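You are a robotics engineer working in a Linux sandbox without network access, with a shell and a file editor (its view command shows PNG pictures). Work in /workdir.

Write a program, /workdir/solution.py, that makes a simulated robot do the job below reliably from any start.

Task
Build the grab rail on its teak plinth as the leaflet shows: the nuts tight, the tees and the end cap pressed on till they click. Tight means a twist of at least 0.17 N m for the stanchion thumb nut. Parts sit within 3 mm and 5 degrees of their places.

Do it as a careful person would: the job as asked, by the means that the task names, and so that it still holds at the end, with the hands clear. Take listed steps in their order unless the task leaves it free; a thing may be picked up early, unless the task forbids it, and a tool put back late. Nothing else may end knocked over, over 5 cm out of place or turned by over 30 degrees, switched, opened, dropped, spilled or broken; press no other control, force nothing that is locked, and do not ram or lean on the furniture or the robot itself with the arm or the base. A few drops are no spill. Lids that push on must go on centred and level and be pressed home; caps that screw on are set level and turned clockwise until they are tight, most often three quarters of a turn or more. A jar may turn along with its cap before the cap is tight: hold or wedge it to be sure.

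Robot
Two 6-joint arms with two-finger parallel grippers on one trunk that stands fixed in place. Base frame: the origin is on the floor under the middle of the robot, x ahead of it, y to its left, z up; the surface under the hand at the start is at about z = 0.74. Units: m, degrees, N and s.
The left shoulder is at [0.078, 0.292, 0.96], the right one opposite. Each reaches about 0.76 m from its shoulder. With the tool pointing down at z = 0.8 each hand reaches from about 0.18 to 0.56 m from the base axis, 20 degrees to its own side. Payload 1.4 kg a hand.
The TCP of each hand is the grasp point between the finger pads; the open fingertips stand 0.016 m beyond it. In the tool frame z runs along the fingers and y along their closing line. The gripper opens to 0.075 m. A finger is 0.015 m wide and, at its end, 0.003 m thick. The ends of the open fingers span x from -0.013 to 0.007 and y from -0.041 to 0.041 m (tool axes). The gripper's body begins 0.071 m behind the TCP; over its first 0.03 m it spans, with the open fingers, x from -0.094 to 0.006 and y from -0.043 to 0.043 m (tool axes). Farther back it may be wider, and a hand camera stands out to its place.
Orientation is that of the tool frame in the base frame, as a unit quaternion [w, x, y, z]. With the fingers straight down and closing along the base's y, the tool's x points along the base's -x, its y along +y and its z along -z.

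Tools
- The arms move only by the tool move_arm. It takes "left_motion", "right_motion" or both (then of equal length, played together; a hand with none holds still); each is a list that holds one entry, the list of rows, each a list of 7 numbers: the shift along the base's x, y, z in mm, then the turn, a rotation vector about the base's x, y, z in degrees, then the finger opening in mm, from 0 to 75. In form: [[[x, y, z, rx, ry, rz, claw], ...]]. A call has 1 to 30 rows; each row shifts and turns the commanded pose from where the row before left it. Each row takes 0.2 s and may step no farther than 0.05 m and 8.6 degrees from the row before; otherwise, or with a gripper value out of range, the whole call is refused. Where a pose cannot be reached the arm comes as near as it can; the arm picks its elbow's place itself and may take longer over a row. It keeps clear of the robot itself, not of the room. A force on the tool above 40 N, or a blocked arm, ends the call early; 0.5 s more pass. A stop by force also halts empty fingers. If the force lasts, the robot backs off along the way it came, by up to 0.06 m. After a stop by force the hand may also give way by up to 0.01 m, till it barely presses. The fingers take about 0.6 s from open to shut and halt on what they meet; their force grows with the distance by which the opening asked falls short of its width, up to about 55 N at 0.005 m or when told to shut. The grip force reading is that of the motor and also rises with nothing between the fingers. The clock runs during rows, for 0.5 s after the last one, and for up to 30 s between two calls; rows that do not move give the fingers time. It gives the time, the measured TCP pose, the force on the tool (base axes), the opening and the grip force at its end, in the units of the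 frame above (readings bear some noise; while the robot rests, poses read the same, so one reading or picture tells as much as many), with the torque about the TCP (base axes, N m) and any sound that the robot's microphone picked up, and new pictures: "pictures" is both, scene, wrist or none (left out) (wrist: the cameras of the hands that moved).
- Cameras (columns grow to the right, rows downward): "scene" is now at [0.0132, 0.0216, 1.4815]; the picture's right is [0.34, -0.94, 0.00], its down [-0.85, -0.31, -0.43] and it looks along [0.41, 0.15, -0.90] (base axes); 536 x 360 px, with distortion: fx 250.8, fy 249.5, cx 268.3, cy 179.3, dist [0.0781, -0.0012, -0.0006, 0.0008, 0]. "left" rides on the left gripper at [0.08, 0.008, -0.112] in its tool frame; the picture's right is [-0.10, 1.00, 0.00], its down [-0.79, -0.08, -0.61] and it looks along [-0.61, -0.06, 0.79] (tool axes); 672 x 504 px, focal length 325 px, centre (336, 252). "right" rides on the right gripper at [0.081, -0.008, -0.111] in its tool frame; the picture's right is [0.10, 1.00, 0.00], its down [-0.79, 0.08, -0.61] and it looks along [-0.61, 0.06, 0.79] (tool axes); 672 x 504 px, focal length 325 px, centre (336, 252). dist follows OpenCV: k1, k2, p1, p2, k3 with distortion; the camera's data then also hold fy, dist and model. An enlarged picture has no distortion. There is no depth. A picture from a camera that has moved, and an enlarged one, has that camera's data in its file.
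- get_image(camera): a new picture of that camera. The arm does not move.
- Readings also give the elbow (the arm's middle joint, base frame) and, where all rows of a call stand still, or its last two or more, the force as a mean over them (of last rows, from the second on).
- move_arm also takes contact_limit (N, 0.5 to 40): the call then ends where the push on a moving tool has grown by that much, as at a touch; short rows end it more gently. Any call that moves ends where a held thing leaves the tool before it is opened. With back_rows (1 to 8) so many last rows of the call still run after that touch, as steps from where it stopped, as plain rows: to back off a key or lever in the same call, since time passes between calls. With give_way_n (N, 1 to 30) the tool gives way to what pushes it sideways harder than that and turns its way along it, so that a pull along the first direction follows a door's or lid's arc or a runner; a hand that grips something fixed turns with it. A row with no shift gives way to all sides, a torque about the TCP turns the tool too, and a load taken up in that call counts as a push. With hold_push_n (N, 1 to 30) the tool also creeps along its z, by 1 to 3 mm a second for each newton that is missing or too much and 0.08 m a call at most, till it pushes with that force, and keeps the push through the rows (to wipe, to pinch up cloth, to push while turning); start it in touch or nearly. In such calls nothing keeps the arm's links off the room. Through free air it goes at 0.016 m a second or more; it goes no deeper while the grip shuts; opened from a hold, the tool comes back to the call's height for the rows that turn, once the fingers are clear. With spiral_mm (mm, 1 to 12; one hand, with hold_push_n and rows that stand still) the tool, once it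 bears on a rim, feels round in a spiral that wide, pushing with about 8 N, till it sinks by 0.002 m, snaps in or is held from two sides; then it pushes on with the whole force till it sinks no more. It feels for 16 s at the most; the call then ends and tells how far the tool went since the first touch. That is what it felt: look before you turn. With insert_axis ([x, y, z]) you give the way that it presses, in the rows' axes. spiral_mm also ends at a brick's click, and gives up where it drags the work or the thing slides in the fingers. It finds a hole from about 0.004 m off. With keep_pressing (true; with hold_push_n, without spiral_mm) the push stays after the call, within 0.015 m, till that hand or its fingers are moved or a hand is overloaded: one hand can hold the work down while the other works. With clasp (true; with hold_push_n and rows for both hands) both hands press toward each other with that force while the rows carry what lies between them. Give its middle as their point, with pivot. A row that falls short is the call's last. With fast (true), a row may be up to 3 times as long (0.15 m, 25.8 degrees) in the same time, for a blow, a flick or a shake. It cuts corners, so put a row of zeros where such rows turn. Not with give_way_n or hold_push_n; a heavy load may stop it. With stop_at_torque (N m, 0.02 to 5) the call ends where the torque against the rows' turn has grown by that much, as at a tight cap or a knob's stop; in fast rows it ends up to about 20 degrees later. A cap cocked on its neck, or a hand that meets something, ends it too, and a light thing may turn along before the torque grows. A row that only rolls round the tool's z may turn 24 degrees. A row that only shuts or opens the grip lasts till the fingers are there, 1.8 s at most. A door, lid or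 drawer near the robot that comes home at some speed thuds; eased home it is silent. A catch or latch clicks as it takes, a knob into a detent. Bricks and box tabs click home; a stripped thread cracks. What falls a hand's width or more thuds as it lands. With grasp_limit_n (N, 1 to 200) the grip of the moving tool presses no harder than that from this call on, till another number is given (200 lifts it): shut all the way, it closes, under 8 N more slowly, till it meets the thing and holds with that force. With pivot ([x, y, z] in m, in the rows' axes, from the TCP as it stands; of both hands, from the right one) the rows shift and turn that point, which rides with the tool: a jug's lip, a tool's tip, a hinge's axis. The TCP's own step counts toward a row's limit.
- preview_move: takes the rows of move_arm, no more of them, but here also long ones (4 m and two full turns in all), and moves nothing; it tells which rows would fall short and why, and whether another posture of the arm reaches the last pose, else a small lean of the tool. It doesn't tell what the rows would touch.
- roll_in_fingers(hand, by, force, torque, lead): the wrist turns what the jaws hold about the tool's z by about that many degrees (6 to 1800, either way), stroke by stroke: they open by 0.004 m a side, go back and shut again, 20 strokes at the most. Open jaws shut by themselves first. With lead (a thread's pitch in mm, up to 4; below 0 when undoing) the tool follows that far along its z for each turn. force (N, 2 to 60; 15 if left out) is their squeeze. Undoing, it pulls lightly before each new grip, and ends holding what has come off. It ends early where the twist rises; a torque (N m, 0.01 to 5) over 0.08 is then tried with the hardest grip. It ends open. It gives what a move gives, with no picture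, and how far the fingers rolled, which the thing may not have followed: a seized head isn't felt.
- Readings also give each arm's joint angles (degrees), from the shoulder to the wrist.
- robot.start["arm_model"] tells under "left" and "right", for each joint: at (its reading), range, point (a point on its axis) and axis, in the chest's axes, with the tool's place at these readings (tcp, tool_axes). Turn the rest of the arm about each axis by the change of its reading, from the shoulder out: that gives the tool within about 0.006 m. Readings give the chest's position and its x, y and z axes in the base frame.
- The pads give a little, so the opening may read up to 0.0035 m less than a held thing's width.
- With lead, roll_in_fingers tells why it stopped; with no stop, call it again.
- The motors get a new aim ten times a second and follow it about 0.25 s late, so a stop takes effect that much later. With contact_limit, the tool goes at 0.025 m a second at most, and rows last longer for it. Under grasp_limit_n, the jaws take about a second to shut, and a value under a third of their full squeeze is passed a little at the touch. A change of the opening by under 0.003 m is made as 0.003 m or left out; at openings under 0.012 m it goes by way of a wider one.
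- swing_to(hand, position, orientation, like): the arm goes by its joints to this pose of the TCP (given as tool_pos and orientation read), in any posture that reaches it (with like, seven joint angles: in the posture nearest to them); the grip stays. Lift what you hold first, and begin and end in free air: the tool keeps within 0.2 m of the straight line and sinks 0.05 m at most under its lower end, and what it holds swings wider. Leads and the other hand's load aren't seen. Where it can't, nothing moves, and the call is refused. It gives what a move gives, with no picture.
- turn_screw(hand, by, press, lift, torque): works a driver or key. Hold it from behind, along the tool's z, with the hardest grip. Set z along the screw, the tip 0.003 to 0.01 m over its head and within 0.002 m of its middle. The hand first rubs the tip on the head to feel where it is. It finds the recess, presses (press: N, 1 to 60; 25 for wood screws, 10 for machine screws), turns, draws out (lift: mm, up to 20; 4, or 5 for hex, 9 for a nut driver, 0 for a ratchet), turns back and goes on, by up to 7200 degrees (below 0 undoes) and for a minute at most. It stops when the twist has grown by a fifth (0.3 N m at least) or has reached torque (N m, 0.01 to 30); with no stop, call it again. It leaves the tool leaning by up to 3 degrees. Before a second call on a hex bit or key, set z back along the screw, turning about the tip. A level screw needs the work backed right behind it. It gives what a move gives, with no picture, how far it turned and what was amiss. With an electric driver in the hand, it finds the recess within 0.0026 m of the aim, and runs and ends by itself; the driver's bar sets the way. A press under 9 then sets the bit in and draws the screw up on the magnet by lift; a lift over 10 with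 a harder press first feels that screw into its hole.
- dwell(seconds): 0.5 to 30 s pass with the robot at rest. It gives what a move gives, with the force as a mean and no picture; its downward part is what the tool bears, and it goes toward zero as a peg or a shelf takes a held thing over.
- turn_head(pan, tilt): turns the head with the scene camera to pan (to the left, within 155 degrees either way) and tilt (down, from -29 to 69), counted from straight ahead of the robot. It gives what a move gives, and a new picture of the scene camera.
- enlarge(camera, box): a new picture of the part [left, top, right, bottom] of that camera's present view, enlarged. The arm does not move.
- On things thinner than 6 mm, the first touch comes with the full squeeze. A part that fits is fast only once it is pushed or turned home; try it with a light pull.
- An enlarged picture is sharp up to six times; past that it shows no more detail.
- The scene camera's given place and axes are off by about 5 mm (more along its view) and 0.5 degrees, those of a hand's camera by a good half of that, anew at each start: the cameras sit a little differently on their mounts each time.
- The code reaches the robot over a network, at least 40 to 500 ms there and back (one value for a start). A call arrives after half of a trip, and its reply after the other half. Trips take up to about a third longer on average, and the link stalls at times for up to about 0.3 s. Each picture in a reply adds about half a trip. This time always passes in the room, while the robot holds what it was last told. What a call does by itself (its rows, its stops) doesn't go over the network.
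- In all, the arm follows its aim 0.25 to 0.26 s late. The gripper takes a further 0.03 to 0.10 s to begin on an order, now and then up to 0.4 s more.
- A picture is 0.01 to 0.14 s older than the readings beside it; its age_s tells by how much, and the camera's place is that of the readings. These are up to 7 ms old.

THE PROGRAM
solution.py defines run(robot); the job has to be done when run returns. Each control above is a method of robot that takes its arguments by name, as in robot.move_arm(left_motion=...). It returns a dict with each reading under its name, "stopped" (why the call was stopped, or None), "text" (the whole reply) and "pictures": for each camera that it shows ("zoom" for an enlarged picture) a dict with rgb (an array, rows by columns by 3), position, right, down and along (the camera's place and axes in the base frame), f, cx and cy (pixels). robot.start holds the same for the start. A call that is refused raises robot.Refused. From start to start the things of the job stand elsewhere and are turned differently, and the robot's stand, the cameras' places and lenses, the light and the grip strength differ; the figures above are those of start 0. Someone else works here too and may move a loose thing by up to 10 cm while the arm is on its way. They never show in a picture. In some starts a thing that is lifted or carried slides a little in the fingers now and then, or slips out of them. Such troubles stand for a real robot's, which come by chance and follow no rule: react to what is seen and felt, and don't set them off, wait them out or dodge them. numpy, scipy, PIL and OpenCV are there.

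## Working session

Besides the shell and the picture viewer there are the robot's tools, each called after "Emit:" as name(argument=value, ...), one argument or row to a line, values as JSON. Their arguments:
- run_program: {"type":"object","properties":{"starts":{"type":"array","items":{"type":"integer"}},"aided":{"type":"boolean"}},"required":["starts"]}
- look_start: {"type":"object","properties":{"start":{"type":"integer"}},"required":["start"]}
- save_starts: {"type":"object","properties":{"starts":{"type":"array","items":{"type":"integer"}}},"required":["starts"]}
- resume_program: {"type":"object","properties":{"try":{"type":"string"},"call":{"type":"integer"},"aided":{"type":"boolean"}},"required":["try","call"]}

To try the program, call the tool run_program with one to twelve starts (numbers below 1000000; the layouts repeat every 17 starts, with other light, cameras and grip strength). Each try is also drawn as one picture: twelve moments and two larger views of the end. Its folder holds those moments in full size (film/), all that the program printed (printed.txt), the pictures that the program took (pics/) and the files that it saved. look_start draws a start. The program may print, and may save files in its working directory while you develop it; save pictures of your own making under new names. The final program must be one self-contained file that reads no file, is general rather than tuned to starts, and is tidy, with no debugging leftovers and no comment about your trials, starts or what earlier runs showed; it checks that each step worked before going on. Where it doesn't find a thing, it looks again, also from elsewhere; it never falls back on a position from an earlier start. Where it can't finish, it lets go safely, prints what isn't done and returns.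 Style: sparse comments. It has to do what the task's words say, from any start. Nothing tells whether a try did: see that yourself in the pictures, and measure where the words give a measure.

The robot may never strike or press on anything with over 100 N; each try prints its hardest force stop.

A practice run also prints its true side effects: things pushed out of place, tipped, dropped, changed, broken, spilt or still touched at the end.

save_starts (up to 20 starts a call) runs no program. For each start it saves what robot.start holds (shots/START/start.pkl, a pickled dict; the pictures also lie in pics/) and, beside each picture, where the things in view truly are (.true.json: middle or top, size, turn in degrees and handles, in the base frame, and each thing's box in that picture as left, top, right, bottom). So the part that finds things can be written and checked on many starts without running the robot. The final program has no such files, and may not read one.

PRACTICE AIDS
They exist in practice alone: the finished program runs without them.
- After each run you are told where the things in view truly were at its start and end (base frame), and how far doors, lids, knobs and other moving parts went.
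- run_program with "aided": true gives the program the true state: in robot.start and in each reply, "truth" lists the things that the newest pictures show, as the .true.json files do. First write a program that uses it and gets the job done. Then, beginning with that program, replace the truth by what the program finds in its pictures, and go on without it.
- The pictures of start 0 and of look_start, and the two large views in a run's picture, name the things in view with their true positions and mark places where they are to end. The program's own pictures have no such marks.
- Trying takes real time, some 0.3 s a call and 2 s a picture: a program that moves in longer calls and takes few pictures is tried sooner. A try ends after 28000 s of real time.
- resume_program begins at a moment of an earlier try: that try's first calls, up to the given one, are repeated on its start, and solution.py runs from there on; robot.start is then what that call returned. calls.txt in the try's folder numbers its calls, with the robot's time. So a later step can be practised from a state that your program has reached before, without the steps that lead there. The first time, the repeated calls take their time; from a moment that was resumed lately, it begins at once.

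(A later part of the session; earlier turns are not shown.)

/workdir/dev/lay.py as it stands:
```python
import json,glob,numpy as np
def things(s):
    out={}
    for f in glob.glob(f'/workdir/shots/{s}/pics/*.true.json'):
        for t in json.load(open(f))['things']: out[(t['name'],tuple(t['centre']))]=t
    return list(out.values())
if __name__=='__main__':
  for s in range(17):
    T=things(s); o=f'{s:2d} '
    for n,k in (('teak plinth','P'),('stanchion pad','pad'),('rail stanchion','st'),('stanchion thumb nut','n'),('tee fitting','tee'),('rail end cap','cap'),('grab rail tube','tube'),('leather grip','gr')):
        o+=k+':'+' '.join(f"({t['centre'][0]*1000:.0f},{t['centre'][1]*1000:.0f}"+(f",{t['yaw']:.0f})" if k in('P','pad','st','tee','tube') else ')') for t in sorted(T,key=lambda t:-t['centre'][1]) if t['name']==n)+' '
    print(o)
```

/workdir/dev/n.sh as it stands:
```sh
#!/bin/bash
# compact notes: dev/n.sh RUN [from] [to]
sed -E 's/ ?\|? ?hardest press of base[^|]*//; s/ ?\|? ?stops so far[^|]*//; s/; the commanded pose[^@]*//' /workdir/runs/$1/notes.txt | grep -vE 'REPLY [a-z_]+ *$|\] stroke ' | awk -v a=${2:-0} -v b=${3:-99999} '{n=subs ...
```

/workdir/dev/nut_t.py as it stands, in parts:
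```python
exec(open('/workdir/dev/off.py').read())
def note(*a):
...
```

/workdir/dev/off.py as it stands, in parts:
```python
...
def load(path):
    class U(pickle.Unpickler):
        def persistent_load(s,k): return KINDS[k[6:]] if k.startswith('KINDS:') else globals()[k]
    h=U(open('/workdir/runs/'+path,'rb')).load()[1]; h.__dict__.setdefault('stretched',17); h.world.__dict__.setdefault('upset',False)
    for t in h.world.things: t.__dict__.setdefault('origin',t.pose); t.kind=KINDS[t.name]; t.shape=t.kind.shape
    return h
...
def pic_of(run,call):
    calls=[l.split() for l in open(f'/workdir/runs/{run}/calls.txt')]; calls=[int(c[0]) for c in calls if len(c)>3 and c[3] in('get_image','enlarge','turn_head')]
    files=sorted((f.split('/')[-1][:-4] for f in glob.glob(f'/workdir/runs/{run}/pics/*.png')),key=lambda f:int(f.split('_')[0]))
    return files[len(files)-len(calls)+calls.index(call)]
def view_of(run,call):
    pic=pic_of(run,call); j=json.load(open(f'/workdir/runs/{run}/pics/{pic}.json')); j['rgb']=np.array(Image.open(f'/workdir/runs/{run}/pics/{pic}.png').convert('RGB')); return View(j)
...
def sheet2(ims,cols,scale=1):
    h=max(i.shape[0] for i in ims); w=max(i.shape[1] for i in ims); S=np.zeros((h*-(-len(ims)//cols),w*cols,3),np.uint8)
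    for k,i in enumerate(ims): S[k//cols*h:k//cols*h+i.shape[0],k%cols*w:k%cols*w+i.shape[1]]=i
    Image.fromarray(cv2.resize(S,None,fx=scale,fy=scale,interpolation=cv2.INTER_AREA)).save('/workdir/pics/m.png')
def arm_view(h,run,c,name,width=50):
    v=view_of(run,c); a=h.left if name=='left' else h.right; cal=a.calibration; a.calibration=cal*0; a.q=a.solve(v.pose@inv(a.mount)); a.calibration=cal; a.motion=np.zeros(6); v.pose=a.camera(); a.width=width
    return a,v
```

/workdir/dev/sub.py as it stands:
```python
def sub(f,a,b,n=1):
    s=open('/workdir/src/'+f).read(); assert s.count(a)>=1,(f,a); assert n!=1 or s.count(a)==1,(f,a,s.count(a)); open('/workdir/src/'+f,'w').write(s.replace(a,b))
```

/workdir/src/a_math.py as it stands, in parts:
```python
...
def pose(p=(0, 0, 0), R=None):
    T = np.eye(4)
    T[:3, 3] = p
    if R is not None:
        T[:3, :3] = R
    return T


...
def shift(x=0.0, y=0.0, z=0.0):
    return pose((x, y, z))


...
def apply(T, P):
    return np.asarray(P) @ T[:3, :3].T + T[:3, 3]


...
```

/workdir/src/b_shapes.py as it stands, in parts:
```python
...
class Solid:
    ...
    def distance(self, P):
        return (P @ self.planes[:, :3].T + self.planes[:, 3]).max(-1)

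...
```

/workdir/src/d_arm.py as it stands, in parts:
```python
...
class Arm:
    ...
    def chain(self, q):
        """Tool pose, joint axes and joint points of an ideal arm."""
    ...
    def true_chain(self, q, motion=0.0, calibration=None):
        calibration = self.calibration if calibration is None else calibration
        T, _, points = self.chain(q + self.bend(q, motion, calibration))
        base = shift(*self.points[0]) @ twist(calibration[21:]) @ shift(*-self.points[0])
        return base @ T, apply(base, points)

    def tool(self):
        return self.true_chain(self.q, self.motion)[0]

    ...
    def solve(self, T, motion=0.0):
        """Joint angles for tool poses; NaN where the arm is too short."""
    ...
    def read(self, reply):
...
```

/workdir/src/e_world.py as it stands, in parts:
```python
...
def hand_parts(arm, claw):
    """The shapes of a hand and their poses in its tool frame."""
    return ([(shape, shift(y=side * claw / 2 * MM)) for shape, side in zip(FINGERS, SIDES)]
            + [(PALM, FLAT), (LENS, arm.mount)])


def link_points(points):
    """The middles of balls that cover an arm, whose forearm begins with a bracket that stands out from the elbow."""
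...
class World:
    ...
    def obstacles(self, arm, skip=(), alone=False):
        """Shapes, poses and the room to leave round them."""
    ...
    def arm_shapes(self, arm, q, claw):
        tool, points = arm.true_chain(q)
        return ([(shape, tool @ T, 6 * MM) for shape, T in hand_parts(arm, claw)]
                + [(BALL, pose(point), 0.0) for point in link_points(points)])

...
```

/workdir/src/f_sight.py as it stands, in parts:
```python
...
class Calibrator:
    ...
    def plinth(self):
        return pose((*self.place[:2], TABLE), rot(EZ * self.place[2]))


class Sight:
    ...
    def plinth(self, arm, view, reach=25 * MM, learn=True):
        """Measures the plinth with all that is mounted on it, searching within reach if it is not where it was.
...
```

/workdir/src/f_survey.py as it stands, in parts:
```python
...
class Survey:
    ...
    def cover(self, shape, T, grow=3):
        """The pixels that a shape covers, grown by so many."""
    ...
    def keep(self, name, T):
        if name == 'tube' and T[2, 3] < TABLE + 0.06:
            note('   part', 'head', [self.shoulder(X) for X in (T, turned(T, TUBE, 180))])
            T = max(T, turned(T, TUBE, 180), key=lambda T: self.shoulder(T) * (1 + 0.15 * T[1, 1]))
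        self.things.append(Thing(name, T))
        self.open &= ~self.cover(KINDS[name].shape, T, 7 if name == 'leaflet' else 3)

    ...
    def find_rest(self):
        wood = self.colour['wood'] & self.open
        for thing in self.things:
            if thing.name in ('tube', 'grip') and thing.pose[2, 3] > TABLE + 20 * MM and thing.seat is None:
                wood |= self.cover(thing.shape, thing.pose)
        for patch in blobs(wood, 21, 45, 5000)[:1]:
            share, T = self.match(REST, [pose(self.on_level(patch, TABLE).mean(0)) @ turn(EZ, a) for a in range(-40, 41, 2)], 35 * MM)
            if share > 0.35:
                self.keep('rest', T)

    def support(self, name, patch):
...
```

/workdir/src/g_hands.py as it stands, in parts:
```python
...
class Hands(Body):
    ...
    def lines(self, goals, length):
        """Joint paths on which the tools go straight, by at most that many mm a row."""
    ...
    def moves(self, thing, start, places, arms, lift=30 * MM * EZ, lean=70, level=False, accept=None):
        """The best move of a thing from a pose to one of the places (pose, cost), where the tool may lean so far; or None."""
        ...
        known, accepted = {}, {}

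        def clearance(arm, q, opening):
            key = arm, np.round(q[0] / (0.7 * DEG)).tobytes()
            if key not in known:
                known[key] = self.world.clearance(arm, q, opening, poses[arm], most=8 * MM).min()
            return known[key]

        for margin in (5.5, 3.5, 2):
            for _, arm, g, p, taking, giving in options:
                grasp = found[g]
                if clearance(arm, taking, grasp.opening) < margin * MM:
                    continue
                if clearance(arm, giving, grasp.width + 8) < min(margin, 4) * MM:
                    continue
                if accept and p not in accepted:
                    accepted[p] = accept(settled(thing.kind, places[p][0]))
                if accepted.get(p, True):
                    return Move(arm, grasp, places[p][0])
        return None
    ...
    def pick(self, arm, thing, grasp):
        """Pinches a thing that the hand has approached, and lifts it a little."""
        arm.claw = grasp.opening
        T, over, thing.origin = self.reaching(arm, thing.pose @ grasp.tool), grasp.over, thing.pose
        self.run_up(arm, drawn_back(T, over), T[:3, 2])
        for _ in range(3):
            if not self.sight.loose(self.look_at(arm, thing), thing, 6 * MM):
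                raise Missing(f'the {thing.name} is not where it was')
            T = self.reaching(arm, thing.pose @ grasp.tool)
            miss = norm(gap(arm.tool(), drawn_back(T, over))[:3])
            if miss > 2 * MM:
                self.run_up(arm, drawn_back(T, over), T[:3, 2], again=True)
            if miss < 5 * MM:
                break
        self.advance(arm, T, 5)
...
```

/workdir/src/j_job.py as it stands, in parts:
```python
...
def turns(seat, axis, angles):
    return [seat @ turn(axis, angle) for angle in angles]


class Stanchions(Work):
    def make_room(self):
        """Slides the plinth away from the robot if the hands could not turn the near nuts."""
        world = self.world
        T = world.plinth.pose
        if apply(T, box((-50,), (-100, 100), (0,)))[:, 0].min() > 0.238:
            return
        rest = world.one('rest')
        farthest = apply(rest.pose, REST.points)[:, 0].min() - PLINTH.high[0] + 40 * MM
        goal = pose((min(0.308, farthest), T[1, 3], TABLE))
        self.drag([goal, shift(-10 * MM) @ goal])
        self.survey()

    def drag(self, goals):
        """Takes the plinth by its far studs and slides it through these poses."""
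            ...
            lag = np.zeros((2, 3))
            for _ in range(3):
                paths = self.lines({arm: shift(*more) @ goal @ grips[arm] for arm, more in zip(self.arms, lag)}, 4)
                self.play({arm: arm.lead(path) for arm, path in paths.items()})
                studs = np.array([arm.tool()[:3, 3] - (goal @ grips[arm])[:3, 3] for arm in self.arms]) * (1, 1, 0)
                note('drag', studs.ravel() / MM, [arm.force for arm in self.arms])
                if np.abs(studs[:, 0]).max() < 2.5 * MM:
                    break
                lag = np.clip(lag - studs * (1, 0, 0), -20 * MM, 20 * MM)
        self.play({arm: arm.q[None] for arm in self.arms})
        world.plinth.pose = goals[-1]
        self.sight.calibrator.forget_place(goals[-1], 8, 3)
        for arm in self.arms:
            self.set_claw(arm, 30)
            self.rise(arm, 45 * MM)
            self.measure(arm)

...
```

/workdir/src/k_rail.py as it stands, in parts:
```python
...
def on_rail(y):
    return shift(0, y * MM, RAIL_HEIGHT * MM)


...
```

View /workdir/pics/m.png

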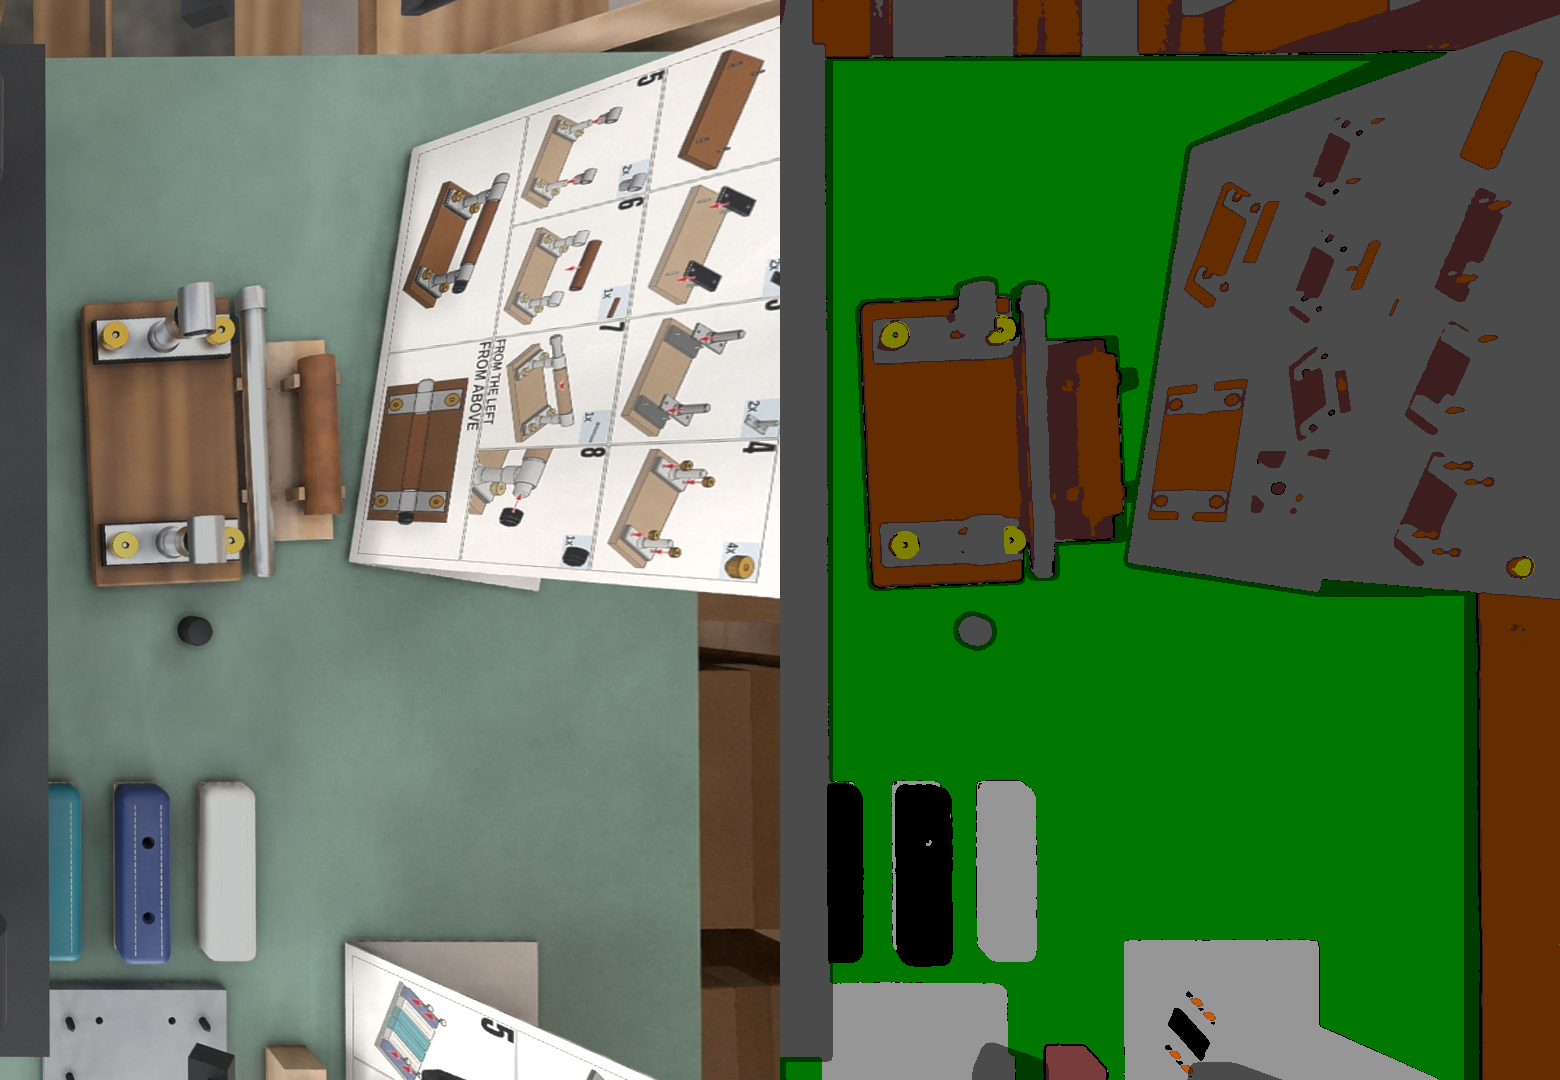

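```bash
cd /workdir && for r in 063_start206 063_start200 062_start104 062_start108; do echo == $r; W=200 dev/n.sh $r 38 75 | cut -c1-200; done; python3 - <<'E'
import sys; sys.path.insert(0,'/workdir/dev')
from lay import things
for k in (2,4,6,9,11,13):
    T={t['name']:t for t in things(k)+things(k+17)}
    print(k,[(n[:9],T[n]['centre'][:2],T[n]['yaw']) for n in('teak plinth','grab rail tube','tube rest','grab rail leaflet') if n in T])
E
```

```text
== 063_start206
[40 59s] survey [('plinth', 254, 109, 766), ('leaflet', 622, 183, 872), ('tube', 385, 117, 763), ('grip', 443, 110, 769), ('rest', 416, 109, 755), ('pad', 228, -98, 744), ('pad', 235, 356, 744), ('sta
[40 59s] CHECKPOINT 1 40
[50 86s] studs [5.199999999999999, 5.199999999999999]
[51 90s] drag [-25.7   2.4  -0.  -16.9  -1.1  -0. ] [array([-6.7,  1.8,  0.8]), array([-8. , -5.2, -2.6])]
[52 93s] drag [-10.5   1.7  -0.   -4.9  -2.5  -0. ] [array([-3.2, -0.4, -0.5]), array([-10.7,  -5.9,   0. ])]
[53 95s] drag [-9.2  1.5 -0.  -3.4 -2.5 -0. ] [array([-7.6,  0.2, -1.9]), array([-3.4,  0.5,  0.1])]
[54 96s] drag [-2.5 -0.1 -0.   2.2 -0.1 -0. ] [array([ 4.8,  0. , -0.2]), array([ 7.4,  4.7, -3.1])]
[55 97s] drag [-2.6 -0.1 -0.   1.9 -0.3 -0. ] [array([ 0.1,  1.9, -0.7]), array([5. , 2.7, 1.4])]
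[56 98s] drag [-1.7 -0.3 -0.   0.9 -0.6 -0. ] [array([-7.5,  2.9, -2.9]), array([ 6.2,  3.9, -1.3])]
[72 112s] survey [('plinth', 298, 107, 765), ('leaflet', 622, 183, 872), ('tube', 387, 117, 763), ('grip', 446, 111, 769), ('rest', 428, 110, 755), ('pad', 228, -98, 744), ('pad', 235, 356, 744), ('st
[72 112s] CHECKPOINT 2 72
== 063_start200
[45 65s] survey [('plinth', 237, 93, 766), ('leaflet', 633, 82, 872), ('tube', 362, 153, 763), ('grip', 420, 155, 769), ('rest', 395, 151, 755), ('pad', 215, -139, 744), ('pad', 230, 274, 744), ('stan
[45 65s] CHECKPOINT 1 45
[55 91s] studs [5.3, 5.199999999999999]
[56 95s] drag [-18.6  -1.3  -0.  -25.2  -6.2  -0. ] [array([-5.8,  2.2, -0.4]), array([-8.4, -3.1, -0.8])]
[57 98s] drag [-2.4 -1.2 -0.  -8.7 -6.9 -0. ] [array([-7.4,  1.4,  0.2]), array([-8.4, -2.2, -0.3])]
[58 100s] drag [-1.  -0.9 -0.  -6.3 -6.6 -0. ] [array([ 1.5, -1.2, -2.6]), array([-4.2,  0.4, -3.4])]
[59 102s] drag [ 5.2 -2.9 -0.  -0.7 -4.4 -0. ] [array([5.2, 0.4, 0. ]), array([ 7.4,  3.5, -2.4])]
[60 103s] drag [ 3.9 -4.7 -0.  -0.7 -4.2 -0. ] [array([ 5.5, -0.4, -1.6]), array([ 0.7, -1.2, -2.3])]
[61 104s] drag [ 3.6 -4.3 -0.  -1.2 -3.9 -0. ] [array([ 6.6,  0.3, -0.9]), array([-2.4, -5.4,  0. ])]
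== 062_start104
[40 61s] survey [('plinth', 253, 110, 765), ('leaflet', 627, 179, 872), ('tube', 385, 118, 763), ('grip', 443, 110, 769), ('rest', 417, 110, 755), ('pad', 227, -98, 744), ('pad', 235, 359, 744), ('sta
[40 61s] CHECKPOINT 1 40
[50 90s] studs [5.3, 5.3]
[51 94s] drag [-27.2   3.7  -0.  -17.8  -0.3  -0. ] [array([-7.1,  2.3,  0.8]), array([-10.2,  -5.7,  -0.3])]
[52 97s] drag [-11.4   3.2  -0.   -3.8  -1.5  -0. ] [array([-2.8,  0.3,  1. ]), array([-9. , -4.7, -0.9])]
[53 99s] drag [-8.8  3.1 -0.  -1.3 -1.5 -0. ] [array([-3.1, -0.8, -1.3]), array([-7.6, -3.3, -0.6])]
[54 100s] drag [-1.7  1.6 -0.   3.9  1.3 -0. ] [array([4.9, 0.8, 0.6]), array([5.7, 4.5, 0. ])]
[55 101s] drag [-1.9  1.  -0.   3.   1.5 -0. ] [array([ 2. ,  1.6, -0.1]), array([ 6.1,  3.6, -0.3])]
[56 103s] drag [-1.9  0.7 -0.   2.   1.2 -0. ] [array([-6.1,  0.4, -3.5]), array([ 7.8,  3.1, -0.4])]
[72 117s] survey [('plinth', 299, 109, 766), ('leaflet', 629, 179, 872), ('tube', 389, 117, 763), ('grip', 448, 112, 769), ('rest', 430, 111, 755), ('pad', 229, -98, 744), ('pad', 236, 359, 744), ('st
[72 117s] CHECKPOINT 2 72
== 062_start108
[41 65s] survey [('plinth', 288, 67, 766), ('leaflet', 662, 77, 872), ('tube', 425, 129, 763), ('grip', 483, 117, 769), ('rest', 457, 118, 755), ('pad', 306, -128, 744), ('pad', 281, 277, 744), ('stan
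[41 65s] CHECKPOINT 1 41
[51 92s] studs [5.199999999999999, 5.3]
[52 95s] drag [-21.9   5.7  -0.   -2.9   3.7   0. ] [array([-6.6,  2.3, -0.7]), array([ 1.1,  3.3, -1.2])]
[53 98s] drag [-9.5  4.4 -0.  -0.9  1.4  0. ] [array([-9. ,  1. , -0.2]), array([-7.4, -2.7,  0.8])]
[54 100s] drag [-8.5  4.1 -0.  -0.4  1.7  0. ] [array([-5. ,  0.8, -2.2]), array([-9.4, -3.6,  0.6])]
[55 101s] drag [-1.9  1.7 -0.   6.8  2.9  0. ] [array([ 5.5,  0.2, -2.2]), array([6. , 3.4, 0. ])]
[56 103s] drag [-2.   1.6 -0.   5.5  2.6  0. ] [array([-4.3,  3.6,  0.5]), array([6.4, 2.2, 0.3])]
[57 104s] drag [-1.6  3.1 -0.   5.2  1.5  0. ] [array([-7.7,  2.3,  0.5]), array([ 7.6,  2.3, -0.5])]
[73 119s] survey [('plinth', 302, 66, 765), ('leaflet', 662, 77, 872), ('tube', 425, 129, 763), ('grip', 483, 117, 769), ('rest', 457, 118, 755), ('pad', 306, -128, 744), ('pad', 281, 277, 744), ('sta
[73 119s] CHECKPOINT 2 73
2 [('teak plin', [0.254, 0.108], -84.0), ('grab rail', [0.385, 0.115], -179.0), ('tube rest', [0.414, 0.108], -89.0), ('grab rail', [0.616, 0.179], -99.0)]
4 [('teak plin', [0.239, 0.114], -100.0), ('grab rail', [0.398, 0.153], 178.0), ('tube rest', [0.427, 0.144], -92.0)]
6 [('teak plin', [0.287, 0.066], -84.0), ('grab rail', [0.423, 0.127], 176.0), ('tube rest', [0.452, 0.117], -94.0), ('grab rail', [0.656, 0.075], -92.0)]
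9 [('teak plin', [0.258, 0.073], -91.0), ('grab rail', [0.383, 0.083], -180.0), ('tube rest', [0.412, 0.075], -90.0)]
11 [('teak plin', [0.217, 0.118], -87.0), ('grab rail', [0.358, 0.163], -172.0), ('tube rest', [0.388, 0.159], -82.0), ('grab rail', [0.636, 0.154], -88.0)]
13 [('teak plin', [0.236, 0.094], -90.0), ('grab rail', [0.362, 0.155], -171.0), ('tube rest', [0.392, 0.152], -81.0), ('grab rail', [0.631, 0.081], -92.0)]
```

```bash
cd /workdir && cat > /tmp/e6.py <<'E'
exec(open('/workdir/dev/sub.py').read())
sub('j_job.py','''        self.drag([goal, shift(-10 * MM) @ goal])''','''        self.drag([goal, shift(-11 * MM) @ goal])''')
sub('j_job.py','''            for _ in range(3):
                paths = self.lines({arm: shift(*more)''','''            for _ in range(6):
                paths = self.lines({arm: shift(*more)''')
sub('j_job.py','''lag = np.clip(lag - studs * (1, 0, 0), -20 * MM, 20 * MM)''','''lag = np.clip(lag - np.clip(studs, -14 * MM, 14 * MM) * (1, 0, 0), -45 * MM, 45 * MM)''')
sub('f_survey.py','''        wood = self.colour['wood'] & self.open
        for thing in self.things:
            if thing.name in ('tube', 'grip') and thing.pose[2, 3] > TABLE + 20 * MM and thing.seat is None:
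                wood |= self.cover(thing.shape, thing.pose)
''','''        wood = self.colour['wood'] & self.open
        cradled = [thing for thing in self.things if thing.name in ('tube', 'grip') and 20 * MM < thing.pose[2, 3] - TABLE < 32 * MM]
        for thing in cradled:
            wood |= self.cover(thing.shape, thing.pose)
''')
sub('f_survey.py','''            if share > 0.35:
                self.keep('rest', T)
''','''            across = [apply(inv(T), thing.middle)[0] for thing in cradled]
            if share > 0.35:
                self.keep('rest', T @ shift(np.mean([x - np.sign(x) * 29 * MM for x in across if 14 * MM < abs(x) < 44 * MM] or 0)))
''')
sub('g_hands.py','''        def clearance(arm, q, opening):
            key = arm, np.round(q[0] / (0.7 * DEG)).tobytes()''','''        def clearance(arm, q, opening):
            key = arm, opening, np.round(q[0] / (0.7 * DEG)).tobytes()''')
sub('g_hands.py','''        for margin in (5.5, 3.5, 2):
            for _, arm, g, p, taking, giving in options:
                grasp = found[g]
''','''        for margin, play in ((5.5, 15), (3.5, 15), (2, 15), (1.5, 8)):
            for _, arm, g, p, taking, giving in options:
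                grasp = found[g]
                grasp.opening = min(75, grasp.width + play)
''')
E
python3 /tmp/e6.py; W=330 dev/n.sh 063_start202 595 760
```

```text
[596 1204s] press 0.25 [(array([ 0.7, -0.5, 11. ]), array([-0.3,  0.3,  0.2,  0.1,  0.1,  0. ]))] 
[597 1205s] REPLY move_arm heard: snap @ 
[597 1205s] press 0.38 [(array([ 0. ,  1. , 13.7]), array([-1.1,  0.1, -4.4, -0. ,  0.3,  0. ]))] heard: snap
[600 1210s] CHECKPOINT 12 600
[606 1226s] pick tube [ 1.9 -0.3  4.6] [ 6.4 -1.8 -0.3] [ 21.8  64.2  51.8  59.   85.5 -71.3]
[607 1228s] pick again [-0.1  0.3  3.9] [-3.5  1.7  0.6]
[622 1251s] line_up 0 [ 2.2 15.1  0.1  2.1 15.1 -0.1] [ 0.2  0.5 -0.1]
[625 1255s] line_up 1 [ 1.  13.8  1.2  1.  13.8  1.2] [ 0.1  0.4 -0. ]
[628 1258s] line_up 2 [ 1.1 14.7  1.6  1.2 14.7  1.6] [-0.   0.3  0.1]
[631 1262s] line_up 3 [ 0.3 14.8  0.   0.3 14.8  0. ] [ 0.  -0.1  0. ]
[632 1264s] shove 382 382.1 [ 1.1  0.1 -0.6  0.1  0.  -0.2] [ 3.9  2.1 -2.4] [-1.2 -5.5 -0.4]
[633 1266s] shove 367 368.3 [-0.2  1.2 -0.1  0.3  0.  -0.1] [ 3.9  1.4 -2. ] [-1.6 -4.8 -1.1]
[634 1267s] shove 362 363.2 [-0.2  1.1 -0.1  0.3  0.  -0.1] [ 3.9  1.3 -2.8] [-2.  -4.9 -1.1]
[635 1269s] shove 352 352.6 [-0.3  0.5 -0.1  0.2  0.   0.2] [ 4.7  1.  -3.5] [-1.3 -4.5 -1.2]
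[637 1272s] TROUBLE hold_grip Failed no way to take the grip to its place @ hold_grip>bring_grip>bring>fetch>plan 
[647 1285s] survey [('plinth', 412, 140, 766), ('leaflet', 776, 11, 872), ('grip', 603, 135, 769), ('rest', 578, 136, 755), ('cap', 567, -48, 753)] [269.2 505.7]
[649 1299s] TROUBLE hold_grip Failed no way to take the grip to its place @ hold_grip>bring_grip>bring>fetch>plan 
[659 1312s] survey [('plinth', 412, 140, 766), ('leaflet', 776, 12, 872), ('grip', 603, 135, 769), ('rest', 578, 136, 755), ('cap', 567, -48, 753)] [269.2 505.7]
[661 1326s] TROUBLE hold_grip Failed no way to take the grip to its place @ hold_grip>bring_grip>bring>fetch>plan 
[663 1334s] TROUBLE thread_tube Failed no way to take the grip to its place @ thread_tube>attempt>hold_grip>bring_grip>bring>fetch>plan 
[667 1346s] REPLY move_arm the left upper arm leant on something, up to 8 N @ 
[676 1354s] survey [('plinth', 411, 136, 766), ('leaflet', 775, 7, 872), ('grip', 602, 131, 769), ('rest', 577, 132, 755), ('cap', 567, -52, 753)] [269.2 500.7]
[679 1369s] REPLY move_arm stopped in row 3 (left hand): the force on the tool changed by as much as was asked@ 
[690 1378s] survey [('plinth', 411, 136, 766), ('leaflet', 776, 7, 872), ('tube', 542, 136, 763), ('grip', 600, 131, 769), ('rest', 575, 132, 756), ('cap', 567, -52, 753)] [269.2 500.7]
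[697 1406s] pick tube [ 1.8 -1.1  4.2] [ 1.  -0.7  2.1] [ 22.6  63.7  52.6  58.5  85.3 -70.6]
[698 1408s] pick again [0.5 0.6 2.6] [-0.7  0.8  1.4]
[713 1431s] line_up 0 [ 1.6 15.2 -0.1  1.7 15.2  0. ] [-0.2  0.6  0. ]
[716 1435s] line_up 1 [ 1.2 13.7  1.4  1.2 13.7  1.2] [ 0.2  0.1 -0. ]
[719 1438s] line_up 2 [ 0.2 14.4 -0.6  0.2 14.4 -0.5] [-0.1 -0.1  0.1]
[720 1441s] shove 382 382.1 [ 0.2  0.1  0.3  0.3  0.  -0.1] [ 3.7  1.9 -2.3] [-2.4 -5.6 -1. ]
[721 1443s] shove 367 368.9 [-0.1  1.8  1.4  0.3  0.   0. ] [ 3.1  1.9 -2.8] [-2.5 -5.9 -2.7]
[722 1444s] shove 362 362.6 [-0.7  0.5 -0.   0.1  0.   0.2] [ 3.3  2.  -2.6] [-1.5 -5.4 -0.4]
[723 1446s] shove 352 351.7 [-0.6 -0.4  1.1  0.2  0.   0.1] [ 2.4  1.2 -1.9] [-2.7 -5.3 -1.6]
[725 1449s] TROUBLE hold_grip Failed no way to take the grip to its place @ hold_grip>bring_grip>bring>fetch>plan 
[735 1463s] survey [('plinth', 412, 140, 766), ('leaflet', 776, 11, 872), ('grip', 601, 135, 769), ('rest', 576, 136, 755), ('cap', 567, -48, 753)] [269.2 505.7]
[741 1486s] pick grip [ -5.9  -2.1 -14.8] [ 0.9 -0.2  0.5] [ 32.2  90.7  16.2  32.5  59.7 -55.3]
[742 1489s] pick again [ 0.9  0.3 -0.2] [2.6 0.6 2.4]
[746 1494s] TROUBLE hold_grip Missing the plinth is not where it was @ hold_grip>_m>measure 
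[754 1501s] survey [('plinth', 390, 131, 766), ('leaflet', 775, 11, 872), ('rest', 545, 130, 755), ('cap', 567, -48, 753)] [269.2 505.7]
[755 1501s] TROUBLE hold_grip Failed no place to lay the grip down @ recover>recover>put_away 
[757 1515s] TROUBLE thread_tube Failed no place to lay the grip down @ thread_tube>attempt>recover>recover>put_away 
```

```bash
cd /workdir && cat > dev/pv.py <<'E'
# python3 dev/pv.py RUN scale cols call...   : pictures by call number
exec(open('/workdir/dev/off.py').read())
run=sys.argv[1]; ims=[]
calls=[int(c[0]) for c in (l.split() for l in open(f'/workdir/runs/{run}/calls.txt')) if len(c)>3 and c[3] in('get_image','enlarge','turn_head')]
want=[]
for a in sys.argv[4:]:
    f=a.startswith('f'); a=a.lstrip('f'); lo,hi=(a.split('-')+[a])[:2]; want+=[(c+1,f) for c in calls if int(lo)<=c+1<=int(hi)]
for c,f in want:
    p=f'/workdir/runs/{run}/fits/{c:04d}.jpg'
    im=np.array(Image.open(p)) if f and os.path.exists(p) else view_of(run,c-1).rgb.astype(np.uint8).copy()
    im=cv2.resize(im,(672,504)) if im.shape[0]>520 else im
    cv2.putText(im,str(c),(8,30),0,1,(255,0,0),2); ims.append(im)
sheet2(ims,int(sys.argv[3]),float(sys.argv[2]))
E
sed -i 's/^exec(open(.\/workdir\/dev\/off.py.).read())$/&\nimport os/' dev/pv.py; sed -n '735,748p' runs/063_start202/calls.txt; ls runs/063_start202/fits | tail -22 | tr '\n' ' '; python3 dev/pv.py 063_start202 .55 4 736-748
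```

```text
735 1464.1 s enlarge
736 1476.4 s move_arm
737 1476.5 s get_image
738 1480.1 s move_arm
739 1480.3 s get_image
740 1482.8 s move_arm
741 1486.2 s move_arm
742 1488.7 s move_arm
743 1490.7 s move_arm
744 1491.8 s move_arm
745 1494.2 s move_arm
746 1494.4 s get_image
747 1499.9 s move_arm
748 1501.1 s turn_head
0718.jpg 0719.jpg 0725.jpg 0735.jpg 0737.jpg 0739.jpg 0746.jpg 0754.jpg 0755.jpg 0767.jpg 0781.jpg 0782.jpg 0790.jpg 0791.jpg 0799.jpg 0800.jpg 0808.jpg 0809.jpg 0817.jpg 0818.jpg 0826.jpg 0827.jpg 
```

View /workdir/pics/m.png

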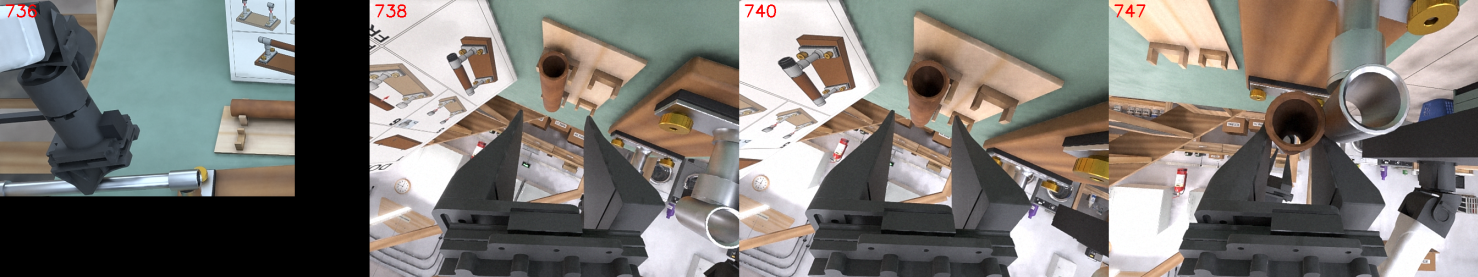

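```bash
cd /workdir && sed -i 's/(c+1,f) for c in calls if int(lo)<=c+1<=int(hi)/(c,f) for c in calls if int(lo)<=c<=int(hi)/; s/view_of(run,c-1)/view_of(run,c)/' dev/pv.py && cat > /tmp/t4.py <<'E'
exec(open('/workdir/dev/off.py').read())
for run in ('063_start202','063_start200','063_start207','063_start205','063_start201','063_start204','063_start203'):
    h=load(run+'/ck_12.pkl'); w=h.world; g=w.one('grip'); tube=w.one('tube')
    seats=[seat for end in turns(on_rail(0),EZ,(0,180)) for seat in turns(end,EY,range(-40,41,10))]
    def show(tag):
        for h.stretched in (30,17):
            m=h.moves(g,g.pose,[(w.plinth.pose@s,0) for s in seats],[h.right],55*MM*EZ,50)
            if m: T=g.pose@m.grasp.tool; q=h.right.solve(T); print(run,tag,h.stretched,'q',q/DEG,'lean %.0f'%math.degrees(math.acos(-T[2,2])),'y %.0f'%(m.grasp.tool[1,3]/MM),'clear %.0f'%(w.clearance(h.right,q,47,w.arm_shapes(h.left,h.left.q,22),most=.1)[0]/MM),w.clearance(h.right,q,47,w.obstacles(h.right,[g])[3:],most=.1)/MM); return
        print(run,tag,None)
    h.left.q=PARK.copy(); show('free')
    m=h.moves(tube,tube.pose,[(w.plinth.pose@s,0) for s in turns(on_rail(TUBE_AT_TEE),EY,range(-40,41,10))],[h.left],28*MM*EY,35)
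    h.left.q=h.left.solve(m.place@shift(y=-28*MM)@m.grasp.tool); h.left.busy=True; h.left.claw=0; tube.pose=m.place@shift(y=-28*MM); show('busy')
E
python3 /tmp/t4.py
```

```text
063_start202 free 30 q [ 31.21  80.34  35.2   21.28  59.78 -55.17] lean 53 y 30 clear 6 [0.34]
063_start202 busy 30 q [ 31.21  80.34  35.2   21.28  59.78 -55.17] lean 53 y 30 clear 6 [0.34]
063_start200 free 30 q [ 48.73  65.45  51.47  40.31  83.14 -38.59] lean 22 y -29 clear 11 [4.7]
063_start200 busy 30 q [ 48.73  65.45  51.47  40.31  83.14 -38.59] lean 22 y -29 clear 11 [4.7]
063_start207 free 30 q [ 35.67  67.2   48.01  44.32  78.52 -50.17] lean 22 y -29 clear 11 [4.7]
063_start207 busy 30 q [ 35.67  67.2   48.01  44.32  78.52 -50.17] lean 22 y -29 clear 11 [4.7]
063_start205 free 30 q [ 34.81  65.66  51.39  40.13  77.1  -52.55] lean 22 y -8 clear 11 [4.72]
063_start205 busy 30 q [ 34.81  65.66  51.39  40.13  77.1  -52.55] lean 22 y -8 clear 11 [4.72]
063_start201 free 30 q [ 37.46  73.9   43.4   22.08  59.96 -45.82] lean 48 y 17 clear 10 [4.17]
063_start201 busy 30 q [ 37.46  73.9   43.4   22.08  59.96 -45.82] lean 48 y 17 clear 10 [4.17]
063_start204 free 30 q [ 37.17  70.03  48.8   27.05  65.7  -41.46] lean 41 y 30 clear 10 [4.03]
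063_start204 busy 30 q [ 37.17  70.03  48.8   27.05  65.7  -41.46] lean 41 y 30 clear 10 [4.03]
063_start203 free 30 q [ 34.81  66.72  48.15  50.44  88.45 -49.69] lean 14 y -22 clear 12 [4.14]
063_start203 busy 30 q [ 34.81  66.72  48.15  50.44  88.45 -49.69] lean 14 y -22 clear 12 [4.14]
```

```bash
cd /workdir && W=260 dev/n.sh 063_start200 700 775 | grep -v line_up; python3 dev/pv.py 063_start200 .5 4 750-772
```

```text
[705 1226s] pick tube [-0.2 -0.   8.3] [-2.6  1.4  8.9] [ 25.9  30.6 113.2  30.9  80.8 -66. ]
[706 1228s] pick again [-0.1  0.   8.5] [-0.3  1.2  8.2]
[706 1228s] TROUBLE thread_tube Failed the fingers do not get round the tube @ thread_tube>start_tube>bring>fetch>pick 
[717 1237s] survey [('plinth', 287, 90, 766), ('leaflet', 633, 82, 872), ('tube', 383, 154, 763), ('grip', 442, 146, 769), ('rest', 420, 146, 755), ('cap', 526, -184, 753)] [120.8 446.9]
[725 1274s] pick tube [ 0.7 -0.2  0.5] [1.3 1.  0.3] [ 27.4  52.3  80.5  64.6  80.7 -66.2]
[744 1302s] shove 382 382.5 [-0.1  0.5 -0.7  0.   0.   0.2] [ 0.1  1.  -2.2] [-0.8 -2.4 -1.6]
[745 1303s] shove 367 366.2 [-0.  -0.8 -0.4  0.1 -0.   0.1] [ 0.8  0.6 -3.5] [-0.3 -2.  -1.3]
[746 1304s] shove 362 361.3 [-0.1 -0.7 -0.3  0.2 -0.   0.1] [ 1.4  0.8 -3.1] [-0.4 -1.5 -1.3]
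[747 1305s] REPLY move_arm left hand out of reach, approached as far as the arm can: row 1 (row 1: the arm would meet the other arm; short by 0.004 m and 0.0 degrees) @ ['thread_tube', 'start_tube', 'shove', 'advance']
[748 1306s] shove 352 360.4 [ 0.7  8.4 -0.9 -0.1  0.   0.1] [-0.3  0.3 -0.6] [ 0.  -1.5 -1.6]
[749 1308s] REPLY move_arm right hand out of reach, approached as far as the arm can: row 2 (row 2: the arm would meet the other arm; short by 0.004 m and 1.0 degrees) @ ['fetch', 'approach', 'travel', 'follow']
[752 1310s] REPLY move_arm right hand out of reach, approached as far as the arm can: row 2 (row 2: the arm would meet the other arm; short by 0.01 m and 3.0 degrees) @ ['bring', 'fetch', 'pick', 'run_up']
[755 1312s] REPLY move_arm right hand out of reach, approached as far as the arm can: row 1 (row 1: the arm would meet the other arm; short by 0.008 m and 3.0 degrees) @ ['bring', 'fetch', 'pick', 'run_up']
[758 1314s] REPLY move_arm right hand out of reach, approached as far as the arm can: row 1 (row 1: the arm would meet the other arm; short by 0.018 m and 6.0 degrees) @ ['bring', 'fetch', 'pick', 'run_up']
[761 1316s] REPLY move_arm right hand out of reach, approached as far as the arm can: row 1 (row 1: the arm would meet the other arm; short by 0.008 m and 3.0 degrees) @ ['bring', 'fetch', 'pick', 'run_up']
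[762 1317s] TROUBLE hold_grip Refused row 1 steps farther than a row can; nothing moved @ hold_grip>bring_grip>bring>fetch>pick>run_up>play>g>call>_answer 53
[771 1323s] survey [('plinth', 286, 88, 766), ('leaflet', 639, 81, 872), ('grip', 441, 144, 769), ('rest', 419, 144, 755), ('cap', 526, -186, 753)] [121.8 444.9]
```

View /workdir/pics/m.png

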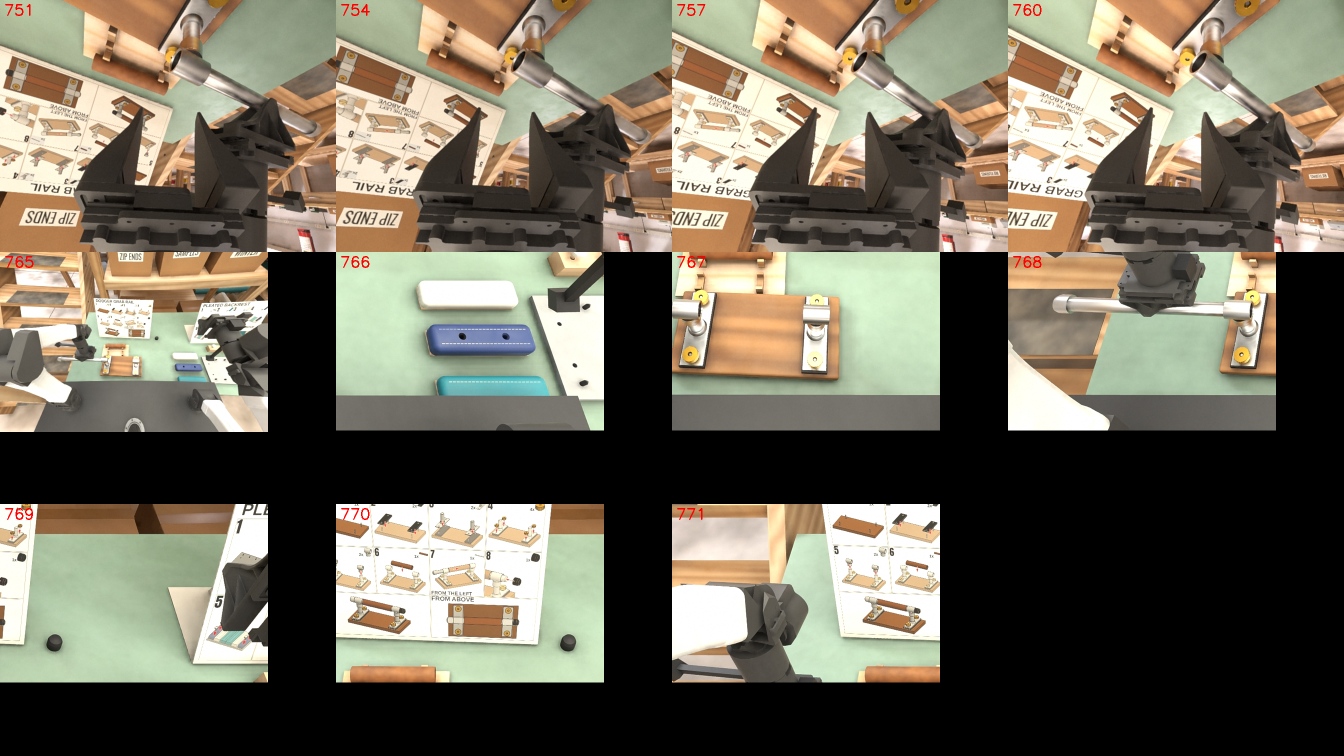

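```bash
cd /workdir && W=200 dev/n.sh 063_start205 722 735; W=250 dev/n.sh 063_start207 575 592; cat > /tmp/t5.py <<'E'
exec(open('/workdir/dev/off.py').read())
def dist(h,qa,qb,read):
    out=[]
    for a,q,c in ((h.left,qa,22),(h.right,qb,75)):
        tool,pts=(a.chain(q)[0],a.chain(q)[2]) if read else a.true_chain(q)
        out.append([(n,s,tool@T) for n,(s,T) in zip('ffPL',hand_parts(a,c))]+[('b%d'%k,BALL,pose(p)) for k,p in enumerate(link_points(pts))])
    r=[]
    for n,s,T in out[0]:
        for m,s2,T2 in out[1]:
            P=apply(inv(T2)@T,s.skin); r.append((round(min(x.distance(P).min() for x in s2.solids)/MM),n,m))
    return sorted(r)[:4]
for run,c,y in (('063_start200',742,358),('063_start205',723,356),('063_start207',583,352),('063_start201',None,352),('063_start203',None,352),('063_start204',None,352),('063_start202',None,352)):
    h=load(run+'/ck_12.pkl'); L=[l.split() for l in open(f'/workdir/runs/{run}/lag.txt') if l.startswith('l tube')]
    if not c or 1:
        N=open(f'/workdir/runs/{run}/notes.txt').read().split('\n'); c=int([l for l in N if 'shove 382' in l][0][1:].split()[0])-1
    k=[i for i,l in enumerate(L) if l[2]=='1'][1:]; q=np.radians(np.array(L[k[0]-1 if k else -1][3:9],float))
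    a,v=arm_view(h,run,c,'right'); qb=a.q.copy(); T=h.left.true_chain(q)[0]; qa=h.left.solve(shift(*(h.world.plinth.pose[:3,1]*(y-394)*MM))@T)
    print(run,c,'read',dist(h,qa,qb,1),'true',dist(h,qa,qb,0))
E
python3 /tmp/t5.py
```

```text
[724 1414s] line_up 1 [-0.2 14.2  0.1 -0.2 14.2 -0.1] [ 0.3  0.1 -0. ]
[725 1416s] shove 382 381.1 [-1.1 -0.9 -0.9 -0.1 -0.   0. ] [-2.   0.7 -1.8] [1.6 4.1 0.8]
[726 1418s] shove 367 367.3 [-1.4  0.2 -0.4  0.2  0.   0.1] [-4.4  2.  -2. ] [0.5 4.5 0.2]
[727 1419s] shove 362 365.8 [-1.   3.7 -0.1  0.1  0.   0. ] [-2.7  1.1 -1.5] [ 1.4  4.7 -0.1]
[728 1420s] REPLY move_arm left hand out of reach, approached as far as the arm can: row 2 (row 2: the arm would meet the other arm; short by 0.004 m and 0.0 degrees) @ ['thread_tube', 'start_tube', '
[728 1420s] shove 352 364.6 [-1.3 12.5 -0.1  0.2  0.  -0.1] [-2.4  1.5 -2.1] [ 2.2  3.8 -0.3]
[735 1436s] pick grip [-1.3 -0.1 -0.2] [-6.5 -5.6  0.7] [ 34.5  65.4  51.9  40.3  77.2 -53.4]
[578 1144s] line_up 0 [ 1.7 15.8 -3.   1.8 15.8 -2.8] [-0.3  0.3  0.1]
[581 1148s] line_up 1 [ 0.  12.2 -0.2  0.1 12.2 -0.2] [-0.  -0.1  0.1]
[582 1151s] shove 382 381.9 [ 0.3 -0.1  0.5 -0.2  0.  -0.2] [ 3.7  0.  -2.3] [-0.9 -0.7 -1.9]
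[583 1153s] shove 367 367.1 [ 0.4  0.1  0.6  0.  -0.  -0.1] [ 2.6  1.1 -3. ] [-1.  -1.8 -1.2]
[584 1154s] shove 362 362.0 [ 0.3 -0.   0.2  0.1 -0.  -0.3] [ 2.7  0.2 -2.1] [ 0.1 -1.3 -0.6]
[585 1156s] shove 352 352.3 [-0.   0.3 -0.4  0.1 -0.  -0.2] [ 4.8  0.4 -2.9] [-0.6 -1.4 -1.5]
[586 1185s] REPLY move_arm right hand out of reach, approached as far as the arm can: row 2 (row 2: the arm would meet the other arm; short by 0.007 m and 1.0 degrees) @ ['fetch', 'approach', 'travel', 'follow']
063_start200 743 read [(-11, 'b10', 'f'), (-7, 'b7', 'b9'), (-3, 'b6', 'b9'), (-2, 'P', 'f')] true [(-11, 'b10', 'f'), (-6, 'b7', 'b9'), (-2, 'P', 'f'), (-1, 'b6', 'b9')]
063_start205 724 read [(-4, 'b8', 'b9'), (-4, 'b9', 'f'), (0, 'b10', 'f'), (6, 'P', 'f')] true [(-5, 'b8', 'b9'), (0, 'b9', 'f'), (2, 'b7', 'b9'), (5, 'b10', 'f')]
063_start207 581 read [(-5, 'b5', 'b9'), (-3, 'b6', 'b9'), (11, 'b7', 'L'), (12, 'b6', 'L')] true [(4, 'b5', 'b9'), (6, 'b6', 'b9'), (12, 'b6', 'L'), (12, 'b7', 'L')]
063_start201 680 read [(6, 'P', 'f'), (10, 'b10', 'f'), (12, 'f', 'f'), (13, 'b6', 'b9')] true [(0, 'b10', 'f'), (6, 'P', 'f'), (11, 'b10', 'P'), (13, 'b6', 'b9')]
063_start203 565 read [(-5, 'b10', 'f'), (-1, 'b6', 'b9'), (-1, 'b7', 'b9'), (2, 'b8', 'f')] true [(-6, 'b10', 'f'), (1, 'P', 'f'), (1, 'b7', 'b9'), (2, 'b8', 'f')]
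063_start204 586 read [(14, 'b6', 'L'), (16, 'b7', 'L'), (18, 'b5', 'L'), (19, 'b5', 'b9')] true [(14, 'b6', 'L'), (15, 'b7', 'L'), (17, 'b5', 'L'), (18, 'b5', 'b9')]
063_start202 631 read [(17, 'b7', 'L'), (19, 'b8', 'L'), (24, 'b10', 'f'), (25, 'b10', 'L')] true [(21, 'b7', 'L'), (23, 'b8', 'L'), (26, 'b10', 'L'), (28, 'b9', 'L')]
```

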